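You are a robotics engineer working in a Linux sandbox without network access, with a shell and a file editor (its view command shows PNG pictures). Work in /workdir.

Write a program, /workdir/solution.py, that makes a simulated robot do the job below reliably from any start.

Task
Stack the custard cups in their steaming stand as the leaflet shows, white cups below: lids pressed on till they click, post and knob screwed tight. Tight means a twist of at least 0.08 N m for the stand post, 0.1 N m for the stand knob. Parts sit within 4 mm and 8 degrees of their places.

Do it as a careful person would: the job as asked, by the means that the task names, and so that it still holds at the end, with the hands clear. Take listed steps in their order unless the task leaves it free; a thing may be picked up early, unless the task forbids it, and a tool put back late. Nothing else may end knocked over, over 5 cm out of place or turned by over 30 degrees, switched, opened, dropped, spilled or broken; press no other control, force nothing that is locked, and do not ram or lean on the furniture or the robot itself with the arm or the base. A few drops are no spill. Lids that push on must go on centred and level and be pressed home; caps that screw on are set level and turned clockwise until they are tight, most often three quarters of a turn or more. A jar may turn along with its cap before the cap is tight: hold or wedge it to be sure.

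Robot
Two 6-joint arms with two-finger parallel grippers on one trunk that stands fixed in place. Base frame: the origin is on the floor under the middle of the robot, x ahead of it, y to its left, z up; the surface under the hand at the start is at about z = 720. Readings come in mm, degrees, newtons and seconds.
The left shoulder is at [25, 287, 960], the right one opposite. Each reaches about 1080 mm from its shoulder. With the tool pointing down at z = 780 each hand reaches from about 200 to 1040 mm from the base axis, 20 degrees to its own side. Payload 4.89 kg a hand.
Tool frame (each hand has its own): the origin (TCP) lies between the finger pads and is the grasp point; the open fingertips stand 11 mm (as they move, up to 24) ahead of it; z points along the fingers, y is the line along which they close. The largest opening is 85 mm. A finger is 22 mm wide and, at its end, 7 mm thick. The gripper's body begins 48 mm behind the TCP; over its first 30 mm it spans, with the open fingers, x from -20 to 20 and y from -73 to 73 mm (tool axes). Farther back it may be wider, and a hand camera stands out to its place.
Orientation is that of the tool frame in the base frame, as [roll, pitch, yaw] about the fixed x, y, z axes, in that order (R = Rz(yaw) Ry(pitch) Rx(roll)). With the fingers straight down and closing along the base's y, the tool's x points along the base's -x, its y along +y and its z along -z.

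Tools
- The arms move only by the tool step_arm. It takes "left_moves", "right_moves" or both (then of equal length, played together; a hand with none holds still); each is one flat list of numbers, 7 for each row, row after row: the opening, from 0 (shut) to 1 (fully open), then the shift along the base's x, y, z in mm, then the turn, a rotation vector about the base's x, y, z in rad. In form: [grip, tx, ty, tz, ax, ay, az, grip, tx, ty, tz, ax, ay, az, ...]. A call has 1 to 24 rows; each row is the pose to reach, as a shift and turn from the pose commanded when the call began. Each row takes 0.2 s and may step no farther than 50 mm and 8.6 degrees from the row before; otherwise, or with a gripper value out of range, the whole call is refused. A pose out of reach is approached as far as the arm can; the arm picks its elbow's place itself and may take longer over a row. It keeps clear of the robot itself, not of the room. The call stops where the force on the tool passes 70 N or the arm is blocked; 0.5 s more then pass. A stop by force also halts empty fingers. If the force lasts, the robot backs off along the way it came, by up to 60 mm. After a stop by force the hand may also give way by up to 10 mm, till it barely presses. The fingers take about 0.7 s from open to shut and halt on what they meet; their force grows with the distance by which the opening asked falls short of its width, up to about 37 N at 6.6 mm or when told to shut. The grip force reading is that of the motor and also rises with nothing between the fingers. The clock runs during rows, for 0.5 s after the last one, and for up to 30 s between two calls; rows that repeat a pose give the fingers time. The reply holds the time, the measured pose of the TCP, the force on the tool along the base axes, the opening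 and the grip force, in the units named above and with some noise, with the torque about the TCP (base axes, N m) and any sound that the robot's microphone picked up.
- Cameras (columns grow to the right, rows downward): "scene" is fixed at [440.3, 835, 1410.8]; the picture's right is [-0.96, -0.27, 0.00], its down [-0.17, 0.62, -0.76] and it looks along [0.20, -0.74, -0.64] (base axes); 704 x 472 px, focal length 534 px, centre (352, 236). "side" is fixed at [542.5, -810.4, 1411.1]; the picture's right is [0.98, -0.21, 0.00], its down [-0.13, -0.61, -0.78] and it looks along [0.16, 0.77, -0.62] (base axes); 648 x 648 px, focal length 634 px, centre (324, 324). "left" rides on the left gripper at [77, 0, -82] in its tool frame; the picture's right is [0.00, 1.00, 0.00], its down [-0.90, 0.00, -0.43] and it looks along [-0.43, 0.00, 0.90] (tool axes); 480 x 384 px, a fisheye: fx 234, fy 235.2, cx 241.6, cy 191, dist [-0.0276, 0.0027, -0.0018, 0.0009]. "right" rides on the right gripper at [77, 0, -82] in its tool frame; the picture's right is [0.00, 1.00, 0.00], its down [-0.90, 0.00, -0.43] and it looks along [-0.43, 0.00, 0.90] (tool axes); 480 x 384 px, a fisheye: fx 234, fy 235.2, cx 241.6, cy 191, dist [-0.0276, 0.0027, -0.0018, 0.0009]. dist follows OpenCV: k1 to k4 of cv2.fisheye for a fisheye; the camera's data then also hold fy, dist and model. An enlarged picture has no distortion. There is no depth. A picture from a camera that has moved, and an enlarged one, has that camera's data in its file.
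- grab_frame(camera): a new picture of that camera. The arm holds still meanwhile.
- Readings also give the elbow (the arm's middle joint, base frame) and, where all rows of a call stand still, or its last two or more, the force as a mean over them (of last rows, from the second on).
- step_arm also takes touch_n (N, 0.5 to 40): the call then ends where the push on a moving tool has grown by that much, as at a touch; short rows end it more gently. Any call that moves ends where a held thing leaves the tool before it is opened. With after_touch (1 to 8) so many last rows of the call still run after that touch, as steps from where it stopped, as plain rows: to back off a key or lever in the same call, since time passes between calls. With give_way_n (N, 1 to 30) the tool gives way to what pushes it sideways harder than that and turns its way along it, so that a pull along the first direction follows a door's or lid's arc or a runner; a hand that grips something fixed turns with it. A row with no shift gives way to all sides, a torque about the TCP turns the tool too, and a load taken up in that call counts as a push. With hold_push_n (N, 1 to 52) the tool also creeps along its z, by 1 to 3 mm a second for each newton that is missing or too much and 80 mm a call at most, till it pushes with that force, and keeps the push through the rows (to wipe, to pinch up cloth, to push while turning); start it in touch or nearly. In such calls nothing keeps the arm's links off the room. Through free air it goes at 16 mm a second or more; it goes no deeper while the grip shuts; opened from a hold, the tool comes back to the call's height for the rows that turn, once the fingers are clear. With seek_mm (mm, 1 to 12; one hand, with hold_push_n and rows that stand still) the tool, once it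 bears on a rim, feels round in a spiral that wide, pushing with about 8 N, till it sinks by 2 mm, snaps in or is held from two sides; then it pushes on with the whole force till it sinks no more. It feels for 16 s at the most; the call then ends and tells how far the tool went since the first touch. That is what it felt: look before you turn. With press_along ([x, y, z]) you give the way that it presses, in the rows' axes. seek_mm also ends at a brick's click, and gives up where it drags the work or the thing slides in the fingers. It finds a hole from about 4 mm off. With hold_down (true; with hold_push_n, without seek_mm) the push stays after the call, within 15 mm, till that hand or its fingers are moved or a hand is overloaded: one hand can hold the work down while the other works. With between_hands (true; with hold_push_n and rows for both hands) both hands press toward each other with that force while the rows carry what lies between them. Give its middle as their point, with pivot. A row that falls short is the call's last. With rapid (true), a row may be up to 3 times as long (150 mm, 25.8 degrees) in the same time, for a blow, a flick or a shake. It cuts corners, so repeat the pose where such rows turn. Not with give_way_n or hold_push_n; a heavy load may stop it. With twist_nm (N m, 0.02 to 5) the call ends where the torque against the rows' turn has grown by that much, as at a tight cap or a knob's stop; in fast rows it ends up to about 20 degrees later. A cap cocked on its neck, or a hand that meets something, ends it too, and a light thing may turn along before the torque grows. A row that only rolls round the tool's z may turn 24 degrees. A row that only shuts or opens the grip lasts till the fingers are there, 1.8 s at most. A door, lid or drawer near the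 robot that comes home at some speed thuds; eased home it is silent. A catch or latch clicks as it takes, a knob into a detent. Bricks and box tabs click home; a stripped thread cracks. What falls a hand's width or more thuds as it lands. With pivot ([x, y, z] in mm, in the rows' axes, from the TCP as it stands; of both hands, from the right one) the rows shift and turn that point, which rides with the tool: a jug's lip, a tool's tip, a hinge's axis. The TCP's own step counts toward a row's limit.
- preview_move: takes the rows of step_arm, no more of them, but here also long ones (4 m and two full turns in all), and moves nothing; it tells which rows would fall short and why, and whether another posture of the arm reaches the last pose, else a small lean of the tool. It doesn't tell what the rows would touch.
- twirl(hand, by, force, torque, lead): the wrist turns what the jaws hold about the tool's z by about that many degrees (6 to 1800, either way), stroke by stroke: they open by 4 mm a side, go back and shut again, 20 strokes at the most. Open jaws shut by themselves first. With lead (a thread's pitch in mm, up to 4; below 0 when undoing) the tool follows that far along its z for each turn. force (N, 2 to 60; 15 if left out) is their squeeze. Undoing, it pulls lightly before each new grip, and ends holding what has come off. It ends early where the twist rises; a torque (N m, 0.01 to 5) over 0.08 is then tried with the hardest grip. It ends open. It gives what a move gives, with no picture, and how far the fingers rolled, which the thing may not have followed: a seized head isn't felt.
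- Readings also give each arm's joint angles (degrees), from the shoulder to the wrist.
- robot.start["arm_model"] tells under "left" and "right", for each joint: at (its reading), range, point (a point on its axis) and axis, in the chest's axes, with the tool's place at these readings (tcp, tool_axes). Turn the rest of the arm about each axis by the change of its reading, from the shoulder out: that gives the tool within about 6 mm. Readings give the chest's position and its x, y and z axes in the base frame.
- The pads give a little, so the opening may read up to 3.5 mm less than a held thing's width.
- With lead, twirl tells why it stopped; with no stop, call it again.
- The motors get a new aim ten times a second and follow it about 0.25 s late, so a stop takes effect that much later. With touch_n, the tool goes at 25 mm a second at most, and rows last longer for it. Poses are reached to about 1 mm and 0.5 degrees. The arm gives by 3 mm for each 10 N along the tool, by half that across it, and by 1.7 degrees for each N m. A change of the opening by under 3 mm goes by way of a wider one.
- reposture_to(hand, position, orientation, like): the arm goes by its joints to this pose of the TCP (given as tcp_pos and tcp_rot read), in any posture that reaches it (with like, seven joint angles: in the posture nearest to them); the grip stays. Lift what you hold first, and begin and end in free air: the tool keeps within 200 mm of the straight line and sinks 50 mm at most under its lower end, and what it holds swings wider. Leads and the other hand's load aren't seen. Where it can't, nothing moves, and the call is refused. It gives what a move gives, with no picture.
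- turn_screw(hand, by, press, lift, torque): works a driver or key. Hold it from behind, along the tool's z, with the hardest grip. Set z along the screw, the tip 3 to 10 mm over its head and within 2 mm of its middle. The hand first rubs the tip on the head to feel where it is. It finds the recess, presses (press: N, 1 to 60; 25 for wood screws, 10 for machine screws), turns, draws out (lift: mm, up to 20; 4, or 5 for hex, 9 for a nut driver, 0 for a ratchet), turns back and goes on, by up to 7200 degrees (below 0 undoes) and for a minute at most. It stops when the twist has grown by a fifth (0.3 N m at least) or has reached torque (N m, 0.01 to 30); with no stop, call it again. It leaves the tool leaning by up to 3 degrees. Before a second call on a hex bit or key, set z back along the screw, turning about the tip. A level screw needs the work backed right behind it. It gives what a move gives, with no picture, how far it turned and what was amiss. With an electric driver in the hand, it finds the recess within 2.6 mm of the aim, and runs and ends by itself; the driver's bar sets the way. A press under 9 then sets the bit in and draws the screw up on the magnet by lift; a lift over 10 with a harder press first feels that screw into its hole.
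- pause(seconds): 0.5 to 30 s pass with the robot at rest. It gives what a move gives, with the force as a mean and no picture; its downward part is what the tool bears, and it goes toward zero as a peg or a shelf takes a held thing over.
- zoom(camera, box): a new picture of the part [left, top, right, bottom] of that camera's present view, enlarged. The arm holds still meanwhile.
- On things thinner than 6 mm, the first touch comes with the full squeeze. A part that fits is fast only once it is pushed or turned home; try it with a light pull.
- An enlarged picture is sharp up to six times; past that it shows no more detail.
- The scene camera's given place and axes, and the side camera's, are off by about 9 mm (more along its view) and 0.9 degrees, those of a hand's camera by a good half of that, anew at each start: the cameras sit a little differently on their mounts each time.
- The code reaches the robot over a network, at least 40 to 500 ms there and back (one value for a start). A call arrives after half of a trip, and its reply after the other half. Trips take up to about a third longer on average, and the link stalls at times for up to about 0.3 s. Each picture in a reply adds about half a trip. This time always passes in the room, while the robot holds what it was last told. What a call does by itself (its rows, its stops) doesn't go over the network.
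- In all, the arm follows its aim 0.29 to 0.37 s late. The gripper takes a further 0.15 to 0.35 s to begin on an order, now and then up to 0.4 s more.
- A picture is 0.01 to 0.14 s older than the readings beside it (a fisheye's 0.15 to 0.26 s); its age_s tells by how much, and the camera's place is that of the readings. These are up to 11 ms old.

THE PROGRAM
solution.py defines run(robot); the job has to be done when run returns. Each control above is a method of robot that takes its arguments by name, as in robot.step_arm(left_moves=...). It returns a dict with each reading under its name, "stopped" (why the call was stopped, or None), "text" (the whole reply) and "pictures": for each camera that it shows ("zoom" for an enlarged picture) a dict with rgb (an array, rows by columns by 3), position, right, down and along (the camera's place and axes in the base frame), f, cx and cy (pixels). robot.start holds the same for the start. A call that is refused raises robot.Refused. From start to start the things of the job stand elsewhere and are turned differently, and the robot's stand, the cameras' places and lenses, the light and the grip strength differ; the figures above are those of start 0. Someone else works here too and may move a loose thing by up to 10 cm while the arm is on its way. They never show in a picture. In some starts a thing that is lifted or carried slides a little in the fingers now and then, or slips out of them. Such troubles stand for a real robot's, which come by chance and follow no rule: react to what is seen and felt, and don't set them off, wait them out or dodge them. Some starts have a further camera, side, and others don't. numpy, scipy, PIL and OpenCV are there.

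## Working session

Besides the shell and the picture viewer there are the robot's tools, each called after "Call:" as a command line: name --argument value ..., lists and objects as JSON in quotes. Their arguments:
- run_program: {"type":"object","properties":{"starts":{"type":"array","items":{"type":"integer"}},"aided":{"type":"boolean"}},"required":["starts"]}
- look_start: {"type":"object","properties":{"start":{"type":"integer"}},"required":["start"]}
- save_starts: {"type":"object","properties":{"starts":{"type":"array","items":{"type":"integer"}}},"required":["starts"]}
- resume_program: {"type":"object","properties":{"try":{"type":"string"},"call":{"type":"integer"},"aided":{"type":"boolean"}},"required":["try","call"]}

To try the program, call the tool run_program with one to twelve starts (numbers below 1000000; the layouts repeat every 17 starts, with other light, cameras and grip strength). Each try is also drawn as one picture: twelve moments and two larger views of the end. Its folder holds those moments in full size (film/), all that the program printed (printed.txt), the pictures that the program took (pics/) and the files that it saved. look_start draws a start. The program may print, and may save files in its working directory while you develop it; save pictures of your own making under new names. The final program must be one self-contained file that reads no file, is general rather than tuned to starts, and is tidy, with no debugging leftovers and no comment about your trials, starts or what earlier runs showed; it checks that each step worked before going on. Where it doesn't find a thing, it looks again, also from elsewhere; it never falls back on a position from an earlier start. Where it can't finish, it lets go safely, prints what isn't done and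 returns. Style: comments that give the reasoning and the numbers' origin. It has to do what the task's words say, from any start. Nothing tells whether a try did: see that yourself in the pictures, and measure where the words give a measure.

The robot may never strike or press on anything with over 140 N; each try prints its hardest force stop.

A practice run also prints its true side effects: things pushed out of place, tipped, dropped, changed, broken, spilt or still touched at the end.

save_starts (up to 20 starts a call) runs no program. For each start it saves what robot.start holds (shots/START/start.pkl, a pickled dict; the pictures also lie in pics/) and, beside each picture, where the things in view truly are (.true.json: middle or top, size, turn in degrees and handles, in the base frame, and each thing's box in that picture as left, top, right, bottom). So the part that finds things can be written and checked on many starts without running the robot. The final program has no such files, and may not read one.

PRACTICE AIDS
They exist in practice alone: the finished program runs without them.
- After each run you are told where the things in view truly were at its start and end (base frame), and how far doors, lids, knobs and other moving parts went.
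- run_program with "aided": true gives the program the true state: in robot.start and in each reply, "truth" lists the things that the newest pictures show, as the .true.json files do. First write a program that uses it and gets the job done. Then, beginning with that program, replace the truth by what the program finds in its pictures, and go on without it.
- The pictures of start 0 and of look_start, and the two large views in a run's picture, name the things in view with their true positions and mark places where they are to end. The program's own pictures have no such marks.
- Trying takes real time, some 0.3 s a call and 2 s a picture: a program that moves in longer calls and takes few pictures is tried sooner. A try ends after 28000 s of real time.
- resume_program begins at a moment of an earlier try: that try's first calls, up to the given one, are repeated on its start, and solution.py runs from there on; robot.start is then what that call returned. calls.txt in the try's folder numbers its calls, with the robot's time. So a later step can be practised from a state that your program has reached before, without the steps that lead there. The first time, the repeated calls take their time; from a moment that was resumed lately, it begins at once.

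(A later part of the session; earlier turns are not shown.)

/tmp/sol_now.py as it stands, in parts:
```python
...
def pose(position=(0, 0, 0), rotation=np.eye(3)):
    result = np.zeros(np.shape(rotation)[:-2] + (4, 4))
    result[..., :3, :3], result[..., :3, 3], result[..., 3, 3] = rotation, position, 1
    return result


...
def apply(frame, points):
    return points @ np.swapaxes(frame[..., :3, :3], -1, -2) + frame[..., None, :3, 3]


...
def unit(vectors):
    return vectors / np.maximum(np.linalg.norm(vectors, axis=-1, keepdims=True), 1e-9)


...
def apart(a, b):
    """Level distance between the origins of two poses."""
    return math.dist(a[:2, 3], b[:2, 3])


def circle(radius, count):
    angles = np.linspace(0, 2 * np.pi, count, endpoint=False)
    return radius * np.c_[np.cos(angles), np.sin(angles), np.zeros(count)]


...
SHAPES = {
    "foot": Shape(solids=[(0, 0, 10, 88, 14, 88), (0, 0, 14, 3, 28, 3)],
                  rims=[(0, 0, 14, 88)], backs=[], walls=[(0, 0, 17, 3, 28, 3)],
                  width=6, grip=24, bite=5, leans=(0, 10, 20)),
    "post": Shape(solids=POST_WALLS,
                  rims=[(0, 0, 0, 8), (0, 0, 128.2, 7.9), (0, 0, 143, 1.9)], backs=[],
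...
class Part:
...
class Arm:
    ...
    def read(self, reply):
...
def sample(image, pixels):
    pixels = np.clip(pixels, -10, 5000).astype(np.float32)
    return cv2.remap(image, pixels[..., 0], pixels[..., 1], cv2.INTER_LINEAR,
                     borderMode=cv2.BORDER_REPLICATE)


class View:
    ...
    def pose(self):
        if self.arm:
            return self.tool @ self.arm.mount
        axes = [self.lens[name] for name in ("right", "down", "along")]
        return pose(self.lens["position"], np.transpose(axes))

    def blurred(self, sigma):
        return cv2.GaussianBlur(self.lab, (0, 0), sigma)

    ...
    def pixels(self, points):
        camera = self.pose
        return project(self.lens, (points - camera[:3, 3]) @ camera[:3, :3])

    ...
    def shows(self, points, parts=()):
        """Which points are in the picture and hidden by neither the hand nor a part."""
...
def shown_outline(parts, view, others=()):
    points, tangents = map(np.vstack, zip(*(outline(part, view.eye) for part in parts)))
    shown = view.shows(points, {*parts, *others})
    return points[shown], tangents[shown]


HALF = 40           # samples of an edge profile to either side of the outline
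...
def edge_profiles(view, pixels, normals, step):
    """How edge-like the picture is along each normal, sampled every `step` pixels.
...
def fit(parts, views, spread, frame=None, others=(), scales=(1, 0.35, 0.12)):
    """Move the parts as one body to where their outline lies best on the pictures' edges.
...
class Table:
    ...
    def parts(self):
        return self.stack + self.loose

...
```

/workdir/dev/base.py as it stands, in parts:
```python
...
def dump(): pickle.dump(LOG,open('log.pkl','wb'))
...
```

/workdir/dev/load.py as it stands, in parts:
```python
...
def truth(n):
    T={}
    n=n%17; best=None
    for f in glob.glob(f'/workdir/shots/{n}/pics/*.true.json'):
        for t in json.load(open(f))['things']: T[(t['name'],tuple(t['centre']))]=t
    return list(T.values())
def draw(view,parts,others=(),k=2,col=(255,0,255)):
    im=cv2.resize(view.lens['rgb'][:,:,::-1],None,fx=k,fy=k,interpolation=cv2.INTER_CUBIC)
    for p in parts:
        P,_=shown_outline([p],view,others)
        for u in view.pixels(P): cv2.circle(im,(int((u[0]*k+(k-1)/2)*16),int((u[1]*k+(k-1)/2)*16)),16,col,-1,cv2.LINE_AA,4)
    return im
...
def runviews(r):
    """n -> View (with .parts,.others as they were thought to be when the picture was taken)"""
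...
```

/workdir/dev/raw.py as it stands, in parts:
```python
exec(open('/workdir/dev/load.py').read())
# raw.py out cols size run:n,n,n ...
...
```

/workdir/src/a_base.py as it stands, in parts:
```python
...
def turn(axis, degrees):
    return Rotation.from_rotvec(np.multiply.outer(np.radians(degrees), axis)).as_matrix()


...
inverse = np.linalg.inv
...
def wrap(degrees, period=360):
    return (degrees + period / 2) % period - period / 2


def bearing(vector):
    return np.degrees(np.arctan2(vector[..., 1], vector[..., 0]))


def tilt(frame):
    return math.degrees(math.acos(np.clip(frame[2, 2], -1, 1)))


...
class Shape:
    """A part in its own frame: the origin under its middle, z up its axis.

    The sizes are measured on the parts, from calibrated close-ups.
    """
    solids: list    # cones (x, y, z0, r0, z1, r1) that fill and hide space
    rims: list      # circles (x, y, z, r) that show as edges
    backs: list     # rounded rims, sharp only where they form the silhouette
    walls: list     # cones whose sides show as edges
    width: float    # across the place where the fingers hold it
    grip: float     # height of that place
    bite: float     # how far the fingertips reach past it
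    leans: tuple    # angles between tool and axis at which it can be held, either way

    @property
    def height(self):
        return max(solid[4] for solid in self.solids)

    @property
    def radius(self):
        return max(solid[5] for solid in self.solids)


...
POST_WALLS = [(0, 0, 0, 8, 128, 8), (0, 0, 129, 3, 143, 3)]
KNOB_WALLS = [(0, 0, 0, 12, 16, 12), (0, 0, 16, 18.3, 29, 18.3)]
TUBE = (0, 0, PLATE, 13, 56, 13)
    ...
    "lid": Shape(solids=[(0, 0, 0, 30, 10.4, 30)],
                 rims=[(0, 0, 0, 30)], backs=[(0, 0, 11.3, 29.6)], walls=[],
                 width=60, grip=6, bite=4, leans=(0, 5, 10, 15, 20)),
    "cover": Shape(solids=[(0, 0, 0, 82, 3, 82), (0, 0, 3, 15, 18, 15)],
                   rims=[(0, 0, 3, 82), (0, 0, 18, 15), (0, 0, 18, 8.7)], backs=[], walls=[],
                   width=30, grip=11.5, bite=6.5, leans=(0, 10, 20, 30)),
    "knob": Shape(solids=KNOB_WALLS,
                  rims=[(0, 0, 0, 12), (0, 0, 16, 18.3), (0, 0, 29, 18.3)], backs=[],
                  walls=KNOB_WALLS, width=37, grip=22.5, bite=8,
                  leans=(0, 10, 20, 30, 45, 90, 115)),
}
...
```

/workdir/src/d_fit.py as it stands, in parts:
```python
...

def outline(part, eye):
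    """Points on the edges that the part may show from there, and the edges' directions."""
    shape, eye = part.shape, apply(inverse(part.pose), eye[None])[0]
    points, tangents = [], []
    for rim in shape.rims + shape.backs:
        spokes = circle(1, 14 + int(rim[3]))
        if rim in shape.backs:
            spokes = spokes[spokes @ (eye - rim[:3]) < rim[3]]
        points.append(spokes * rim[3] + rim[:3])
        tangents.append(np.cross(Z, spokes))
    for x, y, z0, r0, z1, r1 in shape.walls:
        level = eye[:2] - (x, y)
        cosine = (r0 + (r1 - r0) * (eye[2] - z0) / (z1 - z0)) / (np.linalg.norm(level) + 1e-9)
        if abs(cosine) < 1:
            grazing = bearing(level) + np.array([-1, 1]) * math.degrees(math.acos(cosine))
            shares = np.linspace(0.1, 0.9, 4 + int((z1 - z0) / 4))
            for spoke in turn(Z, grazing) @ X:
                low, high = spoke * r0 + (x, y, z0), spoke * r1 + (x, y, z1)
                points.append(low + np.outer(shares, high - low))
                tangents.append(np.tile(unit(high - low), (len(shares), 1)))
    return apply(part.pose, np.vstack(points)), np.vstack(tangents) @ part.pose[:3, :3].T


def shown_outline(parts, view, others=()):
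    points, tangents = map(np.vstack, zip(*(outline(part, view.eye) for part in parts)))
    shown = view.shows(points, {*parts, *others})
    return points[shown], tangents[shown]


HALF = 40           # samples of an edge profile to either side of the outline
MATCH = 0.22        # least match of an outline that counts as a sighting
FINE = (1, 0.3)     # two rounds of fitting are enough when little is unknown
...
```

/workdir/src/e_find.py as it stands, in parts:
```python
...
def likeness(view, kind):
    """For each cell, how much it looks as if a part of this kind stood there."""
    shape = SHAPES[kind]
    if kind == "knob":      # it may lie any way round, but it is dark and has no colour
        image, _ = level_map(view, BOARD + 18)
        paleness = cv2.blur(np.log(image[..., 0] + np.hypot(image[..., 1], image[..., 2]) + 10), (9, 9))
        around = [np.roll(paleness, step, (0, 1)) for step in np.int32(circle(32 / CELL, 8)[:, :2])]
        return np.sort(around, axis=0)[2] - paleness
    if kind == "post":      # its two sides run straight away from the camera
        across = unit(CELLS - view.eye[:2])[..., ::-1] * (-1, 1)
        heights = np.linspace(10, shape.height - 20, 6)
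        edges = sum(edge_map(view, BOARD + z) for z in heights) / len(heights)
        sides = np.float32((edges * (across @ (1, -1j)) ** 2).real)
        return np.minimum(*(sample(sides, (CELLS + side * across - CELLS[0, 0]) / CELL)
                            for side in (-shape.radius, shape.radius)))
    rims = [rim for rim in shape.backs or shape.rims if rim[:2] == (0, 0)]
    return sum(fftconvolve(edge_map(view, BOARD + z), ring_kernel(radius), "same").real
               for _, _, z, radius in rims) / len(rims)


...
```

View /tmp/m.png

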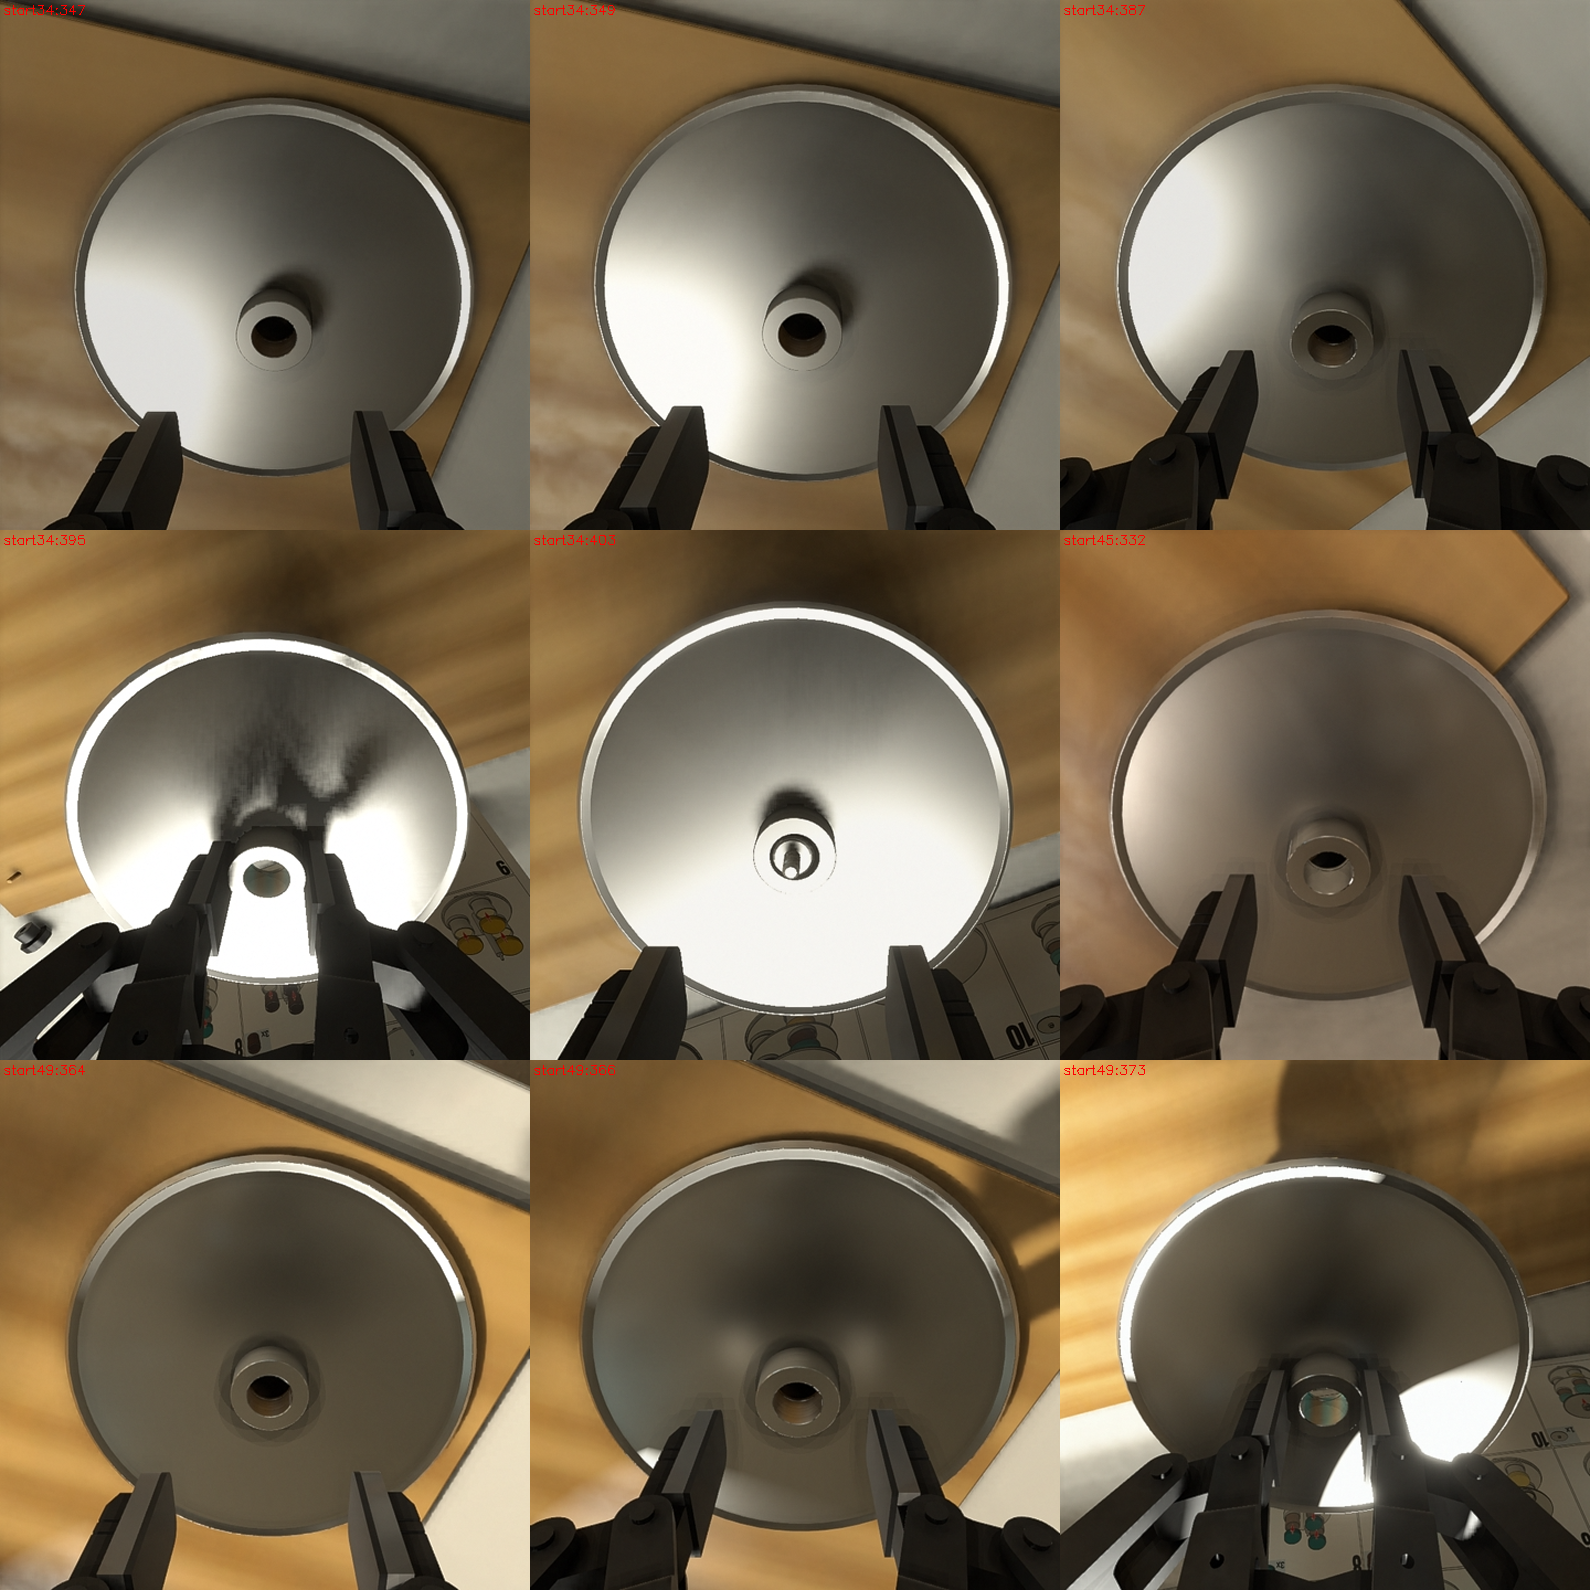

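```bash
cd /workdir; cat > dev/t_cover.py <<'E'
exec(open('/workdir/dev/load.py').read())
shape=SHAPES['cover']; groups=[]
for r in [f'012_start{n}' for n in (34,41,42,44,47,49)]:
    V=runviews(r); T=[t for t in truth(int(r.split('start')[1])) if 'cover' in t['name']][0]
    vs=[v for v in V.values() if len(v.parts)==1 and v.parts[0].kind=='cover' and v.parts[0].pose[2,3]<735 and apart(v.parts[0].pose,pose(T['centre']))<9]
    for side in ('left','right'):
        g=[v for v in vs if v.arm.side==side]
        # split at setbacks (the cover may have been pushed)
        cur=[]
        for v in g:
            if cur and v.n-cur[-1].n>8: groups.append((cur,Part('cover',pose((*T['centre'][:2],728))))); cur=[]
            cur.append(v)
        if cur: groups.append((cur,Part('cover',pose((*T['centre'][:2],728)))))
shape.rims=[(0,0,18,15),(0,0,18,8.7)]
for vs,p in groups:
    b=p.pose.copy(); q=fit([p],vs,(4,4,0,0,0,0)); print(vs[0].run,[v.n for v in vs],(p.pose-b)[:2,3],round(q,2))
def scan(r0,z0,DR,DZ):
    tot=np.zeros((len(DZ),len(DR))); cnt=0
    for vs,p in groups:
        for v in vs:
            sp=circle(1,120); P=apply(p.pose,sp*r0+(0,0,z0)); ok=v.shows(P,[]); sp=sp[ok]; P=P[ok]
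            px=v.pixels(P); N=unit(v.pixels(P+0.1*np.cross(Z,sp))-px)[:,::-1]*(1,-1)
            sr=((v.pixels(P+sp)-px)*N).sum(1); sz=((v.pixels(P+Z)-px)*N).sum(1)
            step=0.6; tab=edge_profiles(v,px,N,step)
            c=((DR[None,:,None]*sr+DZ[:,None,None]*sz)/step+HALF).round().astype(int).clip(0,2*HALF)
            tot+=tab[np.arange(len(P)),c].sum(-1); cnt+=len(P)
    tot/=cnt; pk=(tot==maximum_filter(tot,7)); ii=np.argwhere(pk); ii=ii[np.argsort(-tot[pk])][:5]
    print([(round(z0+DZ[i],1),round(r0+DR[j],1),round(tot[i,j],2)) for i,j in ii])
    return cv2.resize(cv2.applyColorMap(np.uint8((tot[::-1]/0.5).clip(0,1)*255),cv2.COLORMAP_JET),None,fx=4,fy=4)
DR=np.arange(-5,5.01,.1); DZ=np.arange(-6,6.01,.1)
cv2.imwrite('/tmp/m.png',np.hstack([scan(80,3,DR,DZ),scan(15,16,DR,DZ),scan(9,16,DR,DZ),scan(15,6,DR,DZ)]))
E
python dev/t_cover.py
```

```text
012_start34 [347, 349, 351] [ 0.01 -0.  ] 0.45
012_start34 [366, 368, 370] [ 0.45 -0.13] 0.43
012_start34 [385, 387] [0.09 0.35] 0.38
012_start41 [339, 341, 343] [-0.57 -0.23] 0.41
012_start41 [358, 360] [-0.47 -0.72] 0.41
012_start42 [346, 348] [-0.06 -0.53] 0.43
012_start44 [371, 373] [-0.13 -0.23] 0.34
012_start44 [388, 390, 392] [-0.1  -0.62] 0.39
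012_start44 [407, 409] [0.67 0.14] 0.32
012_start47 [350, 352, 354] [-0.29 -0.6 ] 0.41
012_start47 [369, 371] [ 0.12 -0.57] 0.38
012_start47 [389, 391] [-1.93  1.27] 0.39
012_start49 [364, 366] [0.58 0.07] 0.39
[(np.float64(3.2), np.float64(78.0), np.float64(0.42)), (np.float64(5.2), np.float64(81.1), np.float64(0.36)), (np.float64(2.7), np.float64(83.1), np.float64(0.31)), (np.float64(9.0), np.float64(77.8), np.float64(0.2)), (np.float64(-1.0), np.float64(81.5), np.float64(0.19))]
[(np.float64(18.0), np.float64(14.9), np.float64(0.33)), (np.float64(11.0), np.float64(12.0), np.float64(0.17)), (np.float64(14.8), np.float64(10.0), np.float64(0.14)), (np.float64(21.7), np.float64(10.0), np.float64(0.13)), (np.float64(10.0), np.float64(15.1), np.float64(0.11))]
[(np.float64(18.0), np.float64(8.7), np.float64(0.48)), (np.float64(10.0), np.float64(5.3), np.float64(0.18)), (np.float64(11.5), np.float64(12.2), np.float64(0.17)), (np.float64(18.4), np.float64(14.0), np.float64(0.13)), (np.float64(17.7), np.float64(14.0), np.float64(0.13))]
[(np.float64(5.4), np.float64(15.0), np.float64(0.19)), (np.float64(6.7), np.float64(15.1), np.float64(0.18)), (np.float64(4.9), np.float64(15.0), np.float64(0.18)), (np.float64(0.0), np.float64(10.0), np.float64(0.17)), (np.float64(11.8), np.float64(12.1), np.float64(0.17))]
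```

View /tmp/m.png

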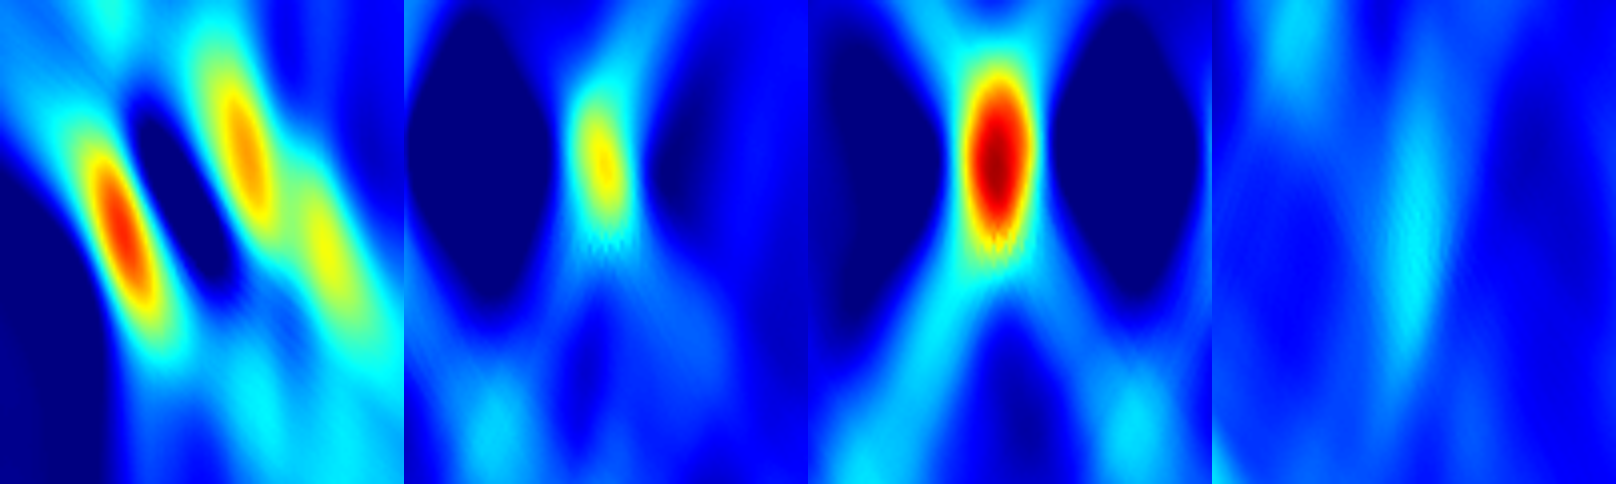

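```bash
cd /workdir; python - <<'E'
import re
p='src/a_base.py'; s=open(p).read()
s=s.replace('''    backs: list     # rounded rims, sharp only where they form the silhouette
''','''    backs: list     # rounded rims (x, y, z, r, rounding), sharp only in silhouette
''')
s=s.replace('''    leans: tuple    # angles between tool and axis at which it can be held, either way
''','''    leans: tuple    # angles between tool and axis at which it can be held, either way
    flutes: float = 0   # share by which eight flutes make its widest radius swing

    def spokes(self, radius, count):
        """Points round one of its circles, as shares of that circle's radius."""
        spokes = circle(1, count)
        if radius >= self.radius:
            spokes *= 1 + self.flutes * np.cos(8 * np.radians(bearing(spokes)))[:, None]
        return spokes
''')
s=s.replace("backs=[(0, 0, 11.3, 29.6)]","backs=[(0, 0, 11.3, 29.6, 0)]")
s=s.replace('''    "cover": Shape(solids=[(0, 0, 0, 82, 3, 82), (0, 0, 3, 15, 18, 15)],
                   rims=[(0, 0, 3, 82), (0, 0, 18, 15), (0, 0, 18, 8.7)], backs=[], walls=[],
                   width=30, grip=11.5, bite=6.5, leans=(0, 10, 20, 30)),''','''    "cover": Shape(solids=[(0, 0, 0, 82.5, 2.7, 82.5), (0, 0, 3, 14.9, 18, 14.9)],
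                   rims=[(0, 0, 3.2, 78), (0, 0, 5.2, 81), (0, 0, 2.7, 83),
                         (0, 0, 18, 14.9), (0, 0, 18, 8.7)], backs=[], walls=[],
                   width=30, grip=12, bite=6, leans=(0, 10, 20, 30)),''')
s=s.replace('''KNOB_WALLS = [(0, 0, 0, 12, 16, 12), (0, 0, 16, 18.3, 29, 18.3)]''','''KNOB_WALLS = [(0, 0, 0, 12, 16, 12), (0, 0, 16, 18.3, 27, 18.3)]''')
s=s.replace('''    "knob": Shape(solids=KNOB_WALLS,
                  rims=[(0, 0, 0, 12), (0, 0, 16, 18.3), (0, 0, 29, 18.3)], backs=[],
                  walls=KNOB_WALLS, width=37, grip=22.5, bite=8,
                  leans=(0, 10, 20, 30, 45, 90, 115)),''','''    "knob": Shape(solids=[(0, 0, 0, 12, 16, 12), (0, 0, 16, 17.6, 29, 17.6)],
                  rims=[(0, 0, 0, 12), (0, 0, 16, 18.3)], backs=[(0, 0, 29, 18.3, 2)],
                  walls=KNOB_WALLS, width=37, grip=22.5, bite=8,
                  leans=(0, 10, 20, 30, 45, 90, 115), flutes=0.035),''')
open(p,'w').write(s)
p='src/d_fit.py'; s=open(p).read()
a=s.index('def outline'); b=s.index('def shown_outline')
s=s[:a]+'''def outline(part, eye):
    """Points on the edges that the part may show from there, and the edges' directions."""
    shape, eye = part.shape, apply(inverse(part.pose), eye[None])[0]
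    points, tangents = [], []
    for x, y, z, radius, *rounding in shape.rims + shape.backs:
        ring = shape.spokes(radius, 14 + int(radius * (2 if shape.flutes else 1))) * radius
        ahead = unit(np.roll(ring, -1, 0) - np.roll(ring, 1, 0))
        ring += (x, y, z)
        if rounding:    # the line of sight grazes it where it is square to its surface
            out = np.cross(ahead, Z)
            sight = unit(np.c_[((eye - ring) * out).sum(1), eye[2] - ring[:, 2]])
            grazed = sight.prod(1) < 0
            ring += rounding * (out * (abs(sight[:, 1:]) - 1) + Z * (abs(sight[:, :1]) - 1))
            ring, ahead = ring[grazed], ahead[grazed]
        points.append(ring)
        tangents.append(ahead)
    for x, y, z0, r0, z1, r1 in shape.walls:
        spokes, toward = shape.spokes(r0, 120), (x, y, 0) - eye
        radius = r0 + (r1 - r0) * (eye[2] - z0) / (z1 - z0)     # of the cone, level with the eye
        if math.hypot(*toward[:2]) > 1.05 * abs(radius):
            aside = wrap(bearing(toward + radius * spokes) - bearing(toward))
            shares = np.linspace(0.1, 0.9, 4 + int((z1 - z0) / 4))
            for spoke in spokes[[aside.argmin(), aside.argmax()]]:
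                low, high = spoke * r0 + (x, y, z0), spoke * r1 + (x, y, z1)
                points.append(low + np.outer(shares, high - low))
                tangents.append(np.tile(unit(high - low), (len(shares), 1)))
    return apply(part.pose, np.vstack(points)), np.vstack(tangents) @ part.pose[:3, :3].T


'''+s[b:]
open(p,'w').write(s)
p='src/e_find.py'; s=open(p).read()
s=s.replace("for _, _, z, radius in rims) / len(rims)","for _, _, z, radius, *_ in rims) / len(rims)")
open(p,'w').write(s)
E
cat > dev/t_knob.py <<'E'
exec(open('/workdir/dev/load.py').read())
from multiprocessing import Pool
def find(v):
    p=v.parts[0]; others=v.others if p.pose[2,3]>800 else []
    turns=[p.pose[:3,:3]]
    if p.pose[2,3]<780: turns+=[np.eye(3),*turn(circle(1,4),np.array(20)),*turn(Z,np.arange(0,360,30))@turn(Y,90)]
    best=None
    for R in turns:
        for s in (0,15,30):
            R2=R@turn(Z,s); t=Part('knob',pose(p.middle-R2[:,2]*14.5,R2))
            fit([t],[v],(8,8,8,16,16,8),pose(t.middle,R2),others,scales=FINE)
            if best is None or t.quality>best.quality: best=t
    fit([best],[v],(3,3,3,6,6,6),pose(best.middle,best.pose[:3,:3]),others)
    return best
def job(a):
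    v=runviews(a[0])[a[1]]; t=time.time(); p=find(v)
    im=draw(v,[p],v.others if p.pose[2,3]>800 else [],1); cv2.putText(im,f'{a[0][9:]}:{a[1]} q{p.quality:.2f} t{tilt(p.pose):.0f} b{p.bottom:.1f}',(3,24),0,0.8,(0,0,255),2)
    return a,p.pose,p.quality,cv2.resize(im,(260,260),interpolation=cv2.INTER_AREA),time.time()-t
if __name__=='__main__':
    A=[]
    for r in sorted(glob.glob('runs/012_*')):
        r=r.split('/')[1]; A+=[(r,n) for n,v in runviews(r).items() if len(v.parts)==1 and v.parts[0].kind=='knob']
    R=Pool(os.cpu_count()).map(job,A)
    pickle.dump([(a,P,q) for a,P,q,_,_ in R],open('/tmp/knobs.pkl','wb'))
    print(np.mean([r[2] for r in R]),np.mean([r[4] for r in R]))
    for a,P,q,_,_ in R: print(a[0][9:],a[1],P[:3,3],round(tilt(P),1),round(Part('knob',P).bottom,1),round(q,2))
    ims=[r[3] for r in R][::2][:36]
    while len(ims)%6: ims.append(ims[0]*0)
    cv2.imwrite('/tmp/m.png',np.vstack([np.hstack(ims[i:i+6]) for i in range(0,len(ims),6)]))
E
nproc; time python dev/t_knob.py
```

```text
2
0.32145138516806177 2.4349856480308203
34 407 [ 937.62 -365.58  738.23] 96.7 717.4 0.28
34 409 [ 937.6  -365.55  740.14] 102.3 716.8 0.28
34 411 [ 937.39 -365.55  738.97] 96.5 718.3 0.25
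34 426 [ 937.18 -365.85  739.16] 96.4 718.5 0.27
34 428 [ 937.28 -366.04  740.82] 102.5 717.5 0.28
34 430 [ 937.96 -365.65  738.56] 96.5 717.8 0.28
34 432 [ 974.24 -364.97  716.04] 34.0 709.3 0.23
34 438 [619.65  -7.71 808.32] 98.0 787.1 0.31
34 444 [621.76 -10.44 747.59] 94.6 727.9 0.24
34 457 [621.61  -9.69 745.64] 97.1 724.6 0.24
34 462 [621.64 -10.5  747.44] 94.2 727.9 0.24
41 375 [ 865.51 -366.68  718.82] 5.5 717.7 0.28
41 377 [ 866.31 -367.17  717.75] 4.8 716.8 0.35
41 379 [ 866.72 -367.45  719.45] 2.4 718.9 0.3
41 387 [915.53 170.01 932.34] 6.8 930.9 0.3
41 394 [914.01 171.   877.73] 5.1 876.7 0.3
41 406 [909.02 170.25 872.03] 13.6 869.2 0.32
42 363 [ 671.25 -356.12  725.3 ] 3.3 724.6 0.4
42 365 [ 670.68 -356.21  725.96] 4.0 725.1 0.38
42 367 [ 670.99 -355.83  726.13] 4.2 725.3 0.38
42 369 [ 672.59 -356.77  724.52] 2.3 724.0 0.35
42 371 [ 670.85 -355.82  725.36] 3.6 724.6 0.35
42 373 [ 670.47 -356.23  726.83] 3.9 726.0 0.35
42 387 [ 671.07 -355.76  725.1 ] 3.0 724.5 0.37
42 389 [ 670.8  -356.32  725.66] 3.8 724.9 0.37
42 393 [ 671.   -356.65  726.03] 4.3 725.1 0.33
42 397 [ 670.7  -355.69  724.77] 3.2 724.1 0.34
42 399 [ 670.87 -355.81  725.5 ] 3.2 724.8 0.38
42 401 [ 670.46 -355.83  726.68] 4.0 725.9 0.36
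42 408 [827.68  40.25 936.96] 13.5 934.2 0.23
42 416 [828.88  40.13 878.36] 3.7 877.6 0.37
42 429 [829.    40.13 870.83] 4.0 870.0 0.42
44 428 [ 917.13 -240.12  728.82] 72.9 716.7 0.36
44 443 [ 916.93 -240.67  729.16] 73.0 717.0 0.35
44 458 [ 927.89 -243.76  731.69] 80.8 717.1 0.26
45 350 [992.78 -79.32 717.37] 4.6 716.4 0.36
45 352 [992.43 -79.81 717.99] 5.6 716.8 0.33
45 354 [992.45 -79.63 718.05] 5.4 716.9 0.32
45 356 [993.9  -78.49 719.53] 3.2 718.9 0.24
45 374 [ 859.06 -272.75  738.83] 102.9 715.4 0.3
45 376 [ 858.66 -272.65  735.45] 98.4 713.9 0.28
45 378 [ 858.46 -272.52  736.06] 94.7 716.2 0.24
45 384 [618.56  -8.75 806.58] 90.6 788.9 0.35
45 391 [616.75 -20.03 737.33] 75.2 724.5 0.38
45 396 [616.99 -20.36 737.59] 74.7 725.0 0.27
45 398 [618.19 -20.56 734.13] 76.3 720.9 0.32
45 400 [616.69 -19.84 738.3 ] 75.3 725.4 0.32
45 417 [616.62 -19.42 738.62] 73.4 726.5 0.28
47 409 [ 942.9  -346.19  715.36] 0.9 715.2 0.4
47 411 [ 942.01 -345.68  716.38] 3.1 715.7 0.37
47 413 [ 941.96 -346.12  717.47] 3.5 716.7 0.34
47 415 [ 943.41 -346.81  716.87] 2.2 716.4 0.33
47 417 [ 942.73 -347.    717.11] 2.7 716.6 0.34
47 419 [ 943.27 -346.73  718.44] 2.0 718.0 0.29
47 434 [ 941.26 -345.13  715.43] 2.9 714.8 0.39
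47 436 [ 942.17 -345.74  715.44] 2.5 714.9 0.39
47 438 [ 941.54 -345.72  717.32] 3.6 716.6 0.35
47 445 [832.47  38.38 929.86] 7.0 928.4 0.36
47 453 [829.3   40.83 877.04] 4.0 876.2 0.36
47 467 [ 640.35 -580.55  742.4 ] 88.2 725.3 0.14
49 380 [ 799.99 -200.71  725.62] 4.5 724.7 0.37
49 385 [ 800.85 -199.68  725.28] 3.5 724.5 0.34
49 387 [ 800.16 -199.64  726.57] 4.5 725.6 0.31
49 401 [ 799.83 -200.56  725.55] 4.6 724.6 0.36
49 406 [ 799.73 -200.19  725.78] 5.1 724.7 0.32
49 420 [ 800.12 -200.82  725.69] 4.4 724.8 0.36
49 425 [ 800.09 -200.2   725.22] 4.7 724.2 0.33
49 429 [ 800.1  -200.46  725.8 ] 4.4 724.9 0.36
49 431 [ 800.38 -200.75  725.99] 5.3 724.9 0.3
real	1m29.207s
user	2m51.086s
sys	0m0.882s
```

View /tmp/m.png

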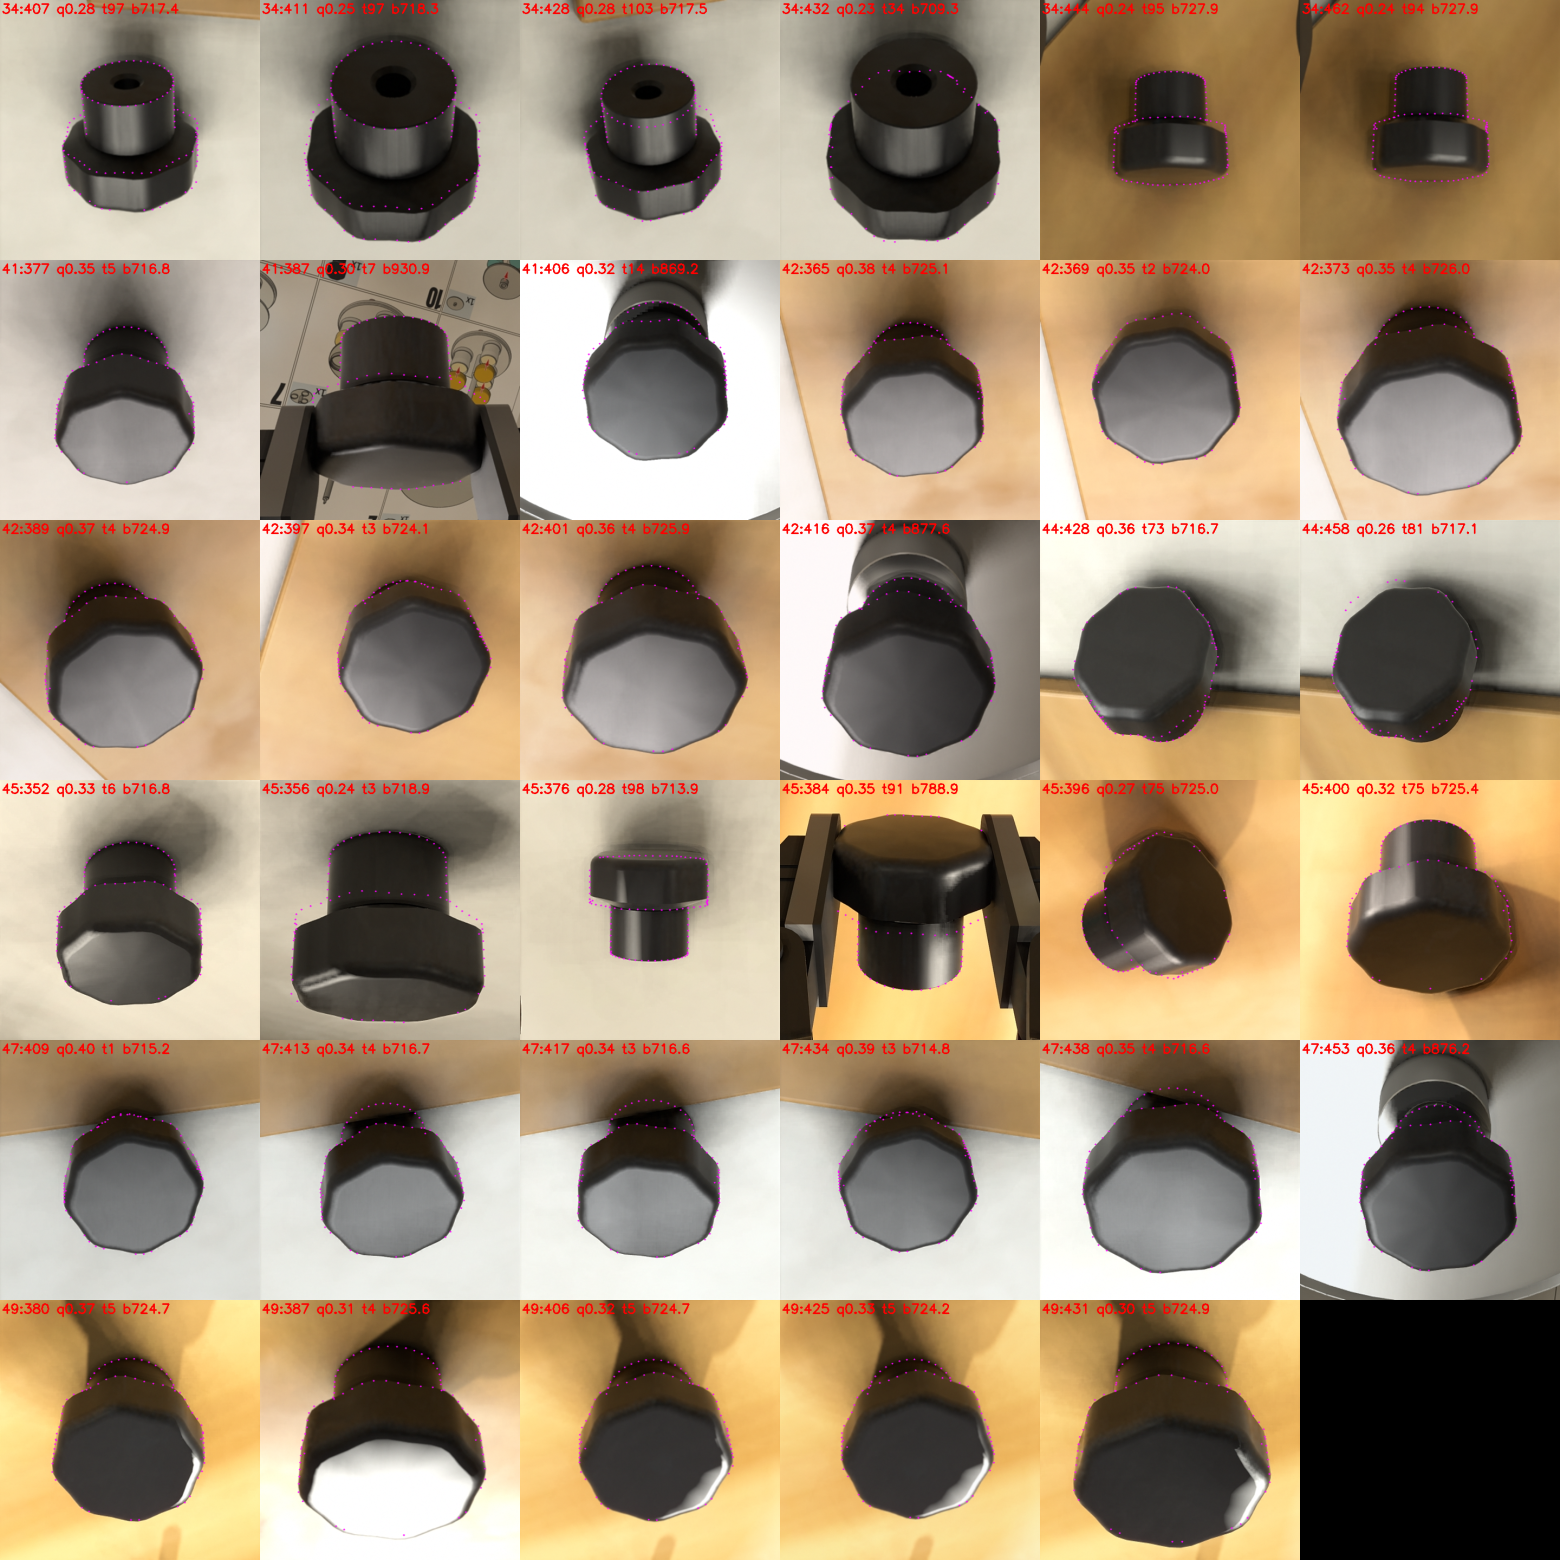

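```bash
cd /workdir; cat > dev/t_knob2.py <<'E'
exec(open('/workdir/dev/load.py').read())
from scipy.optimize import minimize
K={a:(P,q) for a,P,q in pickle.load(open('/tmp/knobs.pkl','rb'))}
G=[('41',[377,375,379],720),('42',[363,365,371,373],728),('42',[389,387,399,401],728),('45',[350,352,356],720),('49',[380,385,387],728),('34',[407,411,430],None),('45',[376,374,378],None),('45',[391,396,400],None),('34',[438],None),('45',[384],None),('41',[387],None)]
groups=[]
for r,ns,lev in G:
    V=runviews('012_start'+r); P=K[('012_start'+r,ns[0])][0]
    if lev: P=pose((*P[:2,3],lev),turn(Z,bearing(P[:3,0])))
    groups.append(([V[n] for n in ns],Part('knob',P),lev))
sh=SHAPES['knob']
def setp(x):
    z0,H,R,fl,f,rb=x
    sh.solids=[(0,0,0,rb,z0,rb),(0,0,z0,R*(1-fl),H-1,R*(1-fl))]; sh.rims=[(0,0,0,rb),(0,0,z0,R)]; sh.backs=[(0,0,H,R,f)]; sh.walls=[(0,0,0,rb,z0,rb),(0,0,z0,R,H-f,R)]; sh.flutes=fl
def refit(k=1):
    return [fit([p],vs,(3*k,3*k,0,0,0,6*k) if lev else np.array((3,3,3,6,6,6))*k,pose(p.middle,p.pose[:3,:3])) for vs,p,lev in groups]
def score(x):
    setp(x); tot=[]
    for vs,p,lev in groups:
        for v in vs:
            P,T=shown_outline([p],v); px=v.pixels(P); N=unit(v.pixels(P+0.1*T)-px)[:,::-1]*(1,-1)
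            if not hasattr(v,'g'):
                im=v.blurred(2.0); v.g=(cv2.Sobel(im,-1,1,0,scale=1/8),cv2.Sobel(im,-1,0,1,scale=1/8))
            g=np.linalg.norm(sample(v.g[0],px[None])[0]*N[:,:1]+sample(v.g[1],px[None])[0]*N[:,1:],axis=1)*2
            tot.append((g/(g+4)).mean())
    return -np.mean(tot)
x=np.array([18,30,18,0.035,2,12.])
for it in range(5):
    setp(x); q=refit(1 if it<3 else .5); print(x.round(3).tolist(),np.round(q,2),round(np.mean(q),3),[round(p.bottom,1) for _,p,l in groups if not l],[round(tilt(p.pose)) for _,p,l in groups if not l],flush=True)
    sc=np.array([.5,.5,.2,.008,.5,.2])
    x=x+sc*minimize(lambda u:score(x+u*sc),np.zeros(6),method='Nelder-Mead',options=dict(initial_simplex=np.vstack([np.zeros(6),np.eye(6)]),maxfev=120)).x
setp(x); print(x.tolist())
ims=[cv2.resize(draw(vs[-1],[p],[],1),(400,400),interpolation=cv2.INTER_AREA) for vs,p,l in groups]; ims.append(ims[0]*0)
cv2.imwrite('/tmp/m.png',np.vstack([np.hstack(ims[i:i+4]) for i in range(0,12,4)]))
E
time python dev/t_knob2.py
```

```text
[18.0, 30.0, 18.0, 0.035, 2.0, 12.0] [0.21 0.31 0.29 0.25 0.29 0.33 0.3  0.35 0.37 0.45 0.4 ] 0.322 [np.float64(718.6), np.float64(718.7), np.float64(726.5), np.float64(787.5), np.float64(787.2), np.float64(929.6)] [97, 97, 71, 96, 92, 7]
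[17.989, 29.919, 17.936, 0.026, 2.408, 11.953] [0.35 0.39 0.38 0.36 0.35 0.35 0.36 0.38 0.38 0.46 0.41] 0.38 [np.float64(718.8), np.float64(718.9), np.float64(727.0), np.float64(787.7), np.float64(788.0), np.float64(929.8)] [96, 96, 70, 96, 92, 7]
[17.995, 29.861, 17.933, 0.027, 2.424, 11.954] [0.36 0.39 0.38 0.38 0.35 0.36 0.37 0.38 0.38 0.47 0.41] 0.384 [np.float64(718.9), np.float64(719.1), np.float64(727.1), np.float64(787.7), np.float64(788.2), np.float64(929.8)] [96, 96, 70, 96, 92, 7]
[18.001, 29.806, 17.951, 0.026, 2.386, 11.954] [0.37 0.39 0.38 0.38 0.35 0.36 0.37 0.38 0.38 0.47 0.41] 0.385 [np.float64(718.8), np.float64(719.0), np.float64(727.1), np.float64(787.7), np.float64(788.3), np.float64(929.9)] [97, 96, 70, 96, 92, 8]
[17.981, 29.803, 17.941, 0.025, 2.382, 11.963] [0.36 0.39 0.38 0.38 0.34 0.35 0.37 0.38 0.38 0.47 0.42] 0.385 [np.float64(718.9), np.float64(719.0), np.float64(727.1), np.float64(787.7), np.float64(788.2), np.float64(929.9)] [96, 96, 70, 96, 92, 8]
[17.987685428235828, 29.799990229709973, 17.941666362888547, 0.02511443673430254, 2.390910702591857, 11.968354525171788]
real	1m49.910s
user	1m45.303s
sys	0m1.971s
```

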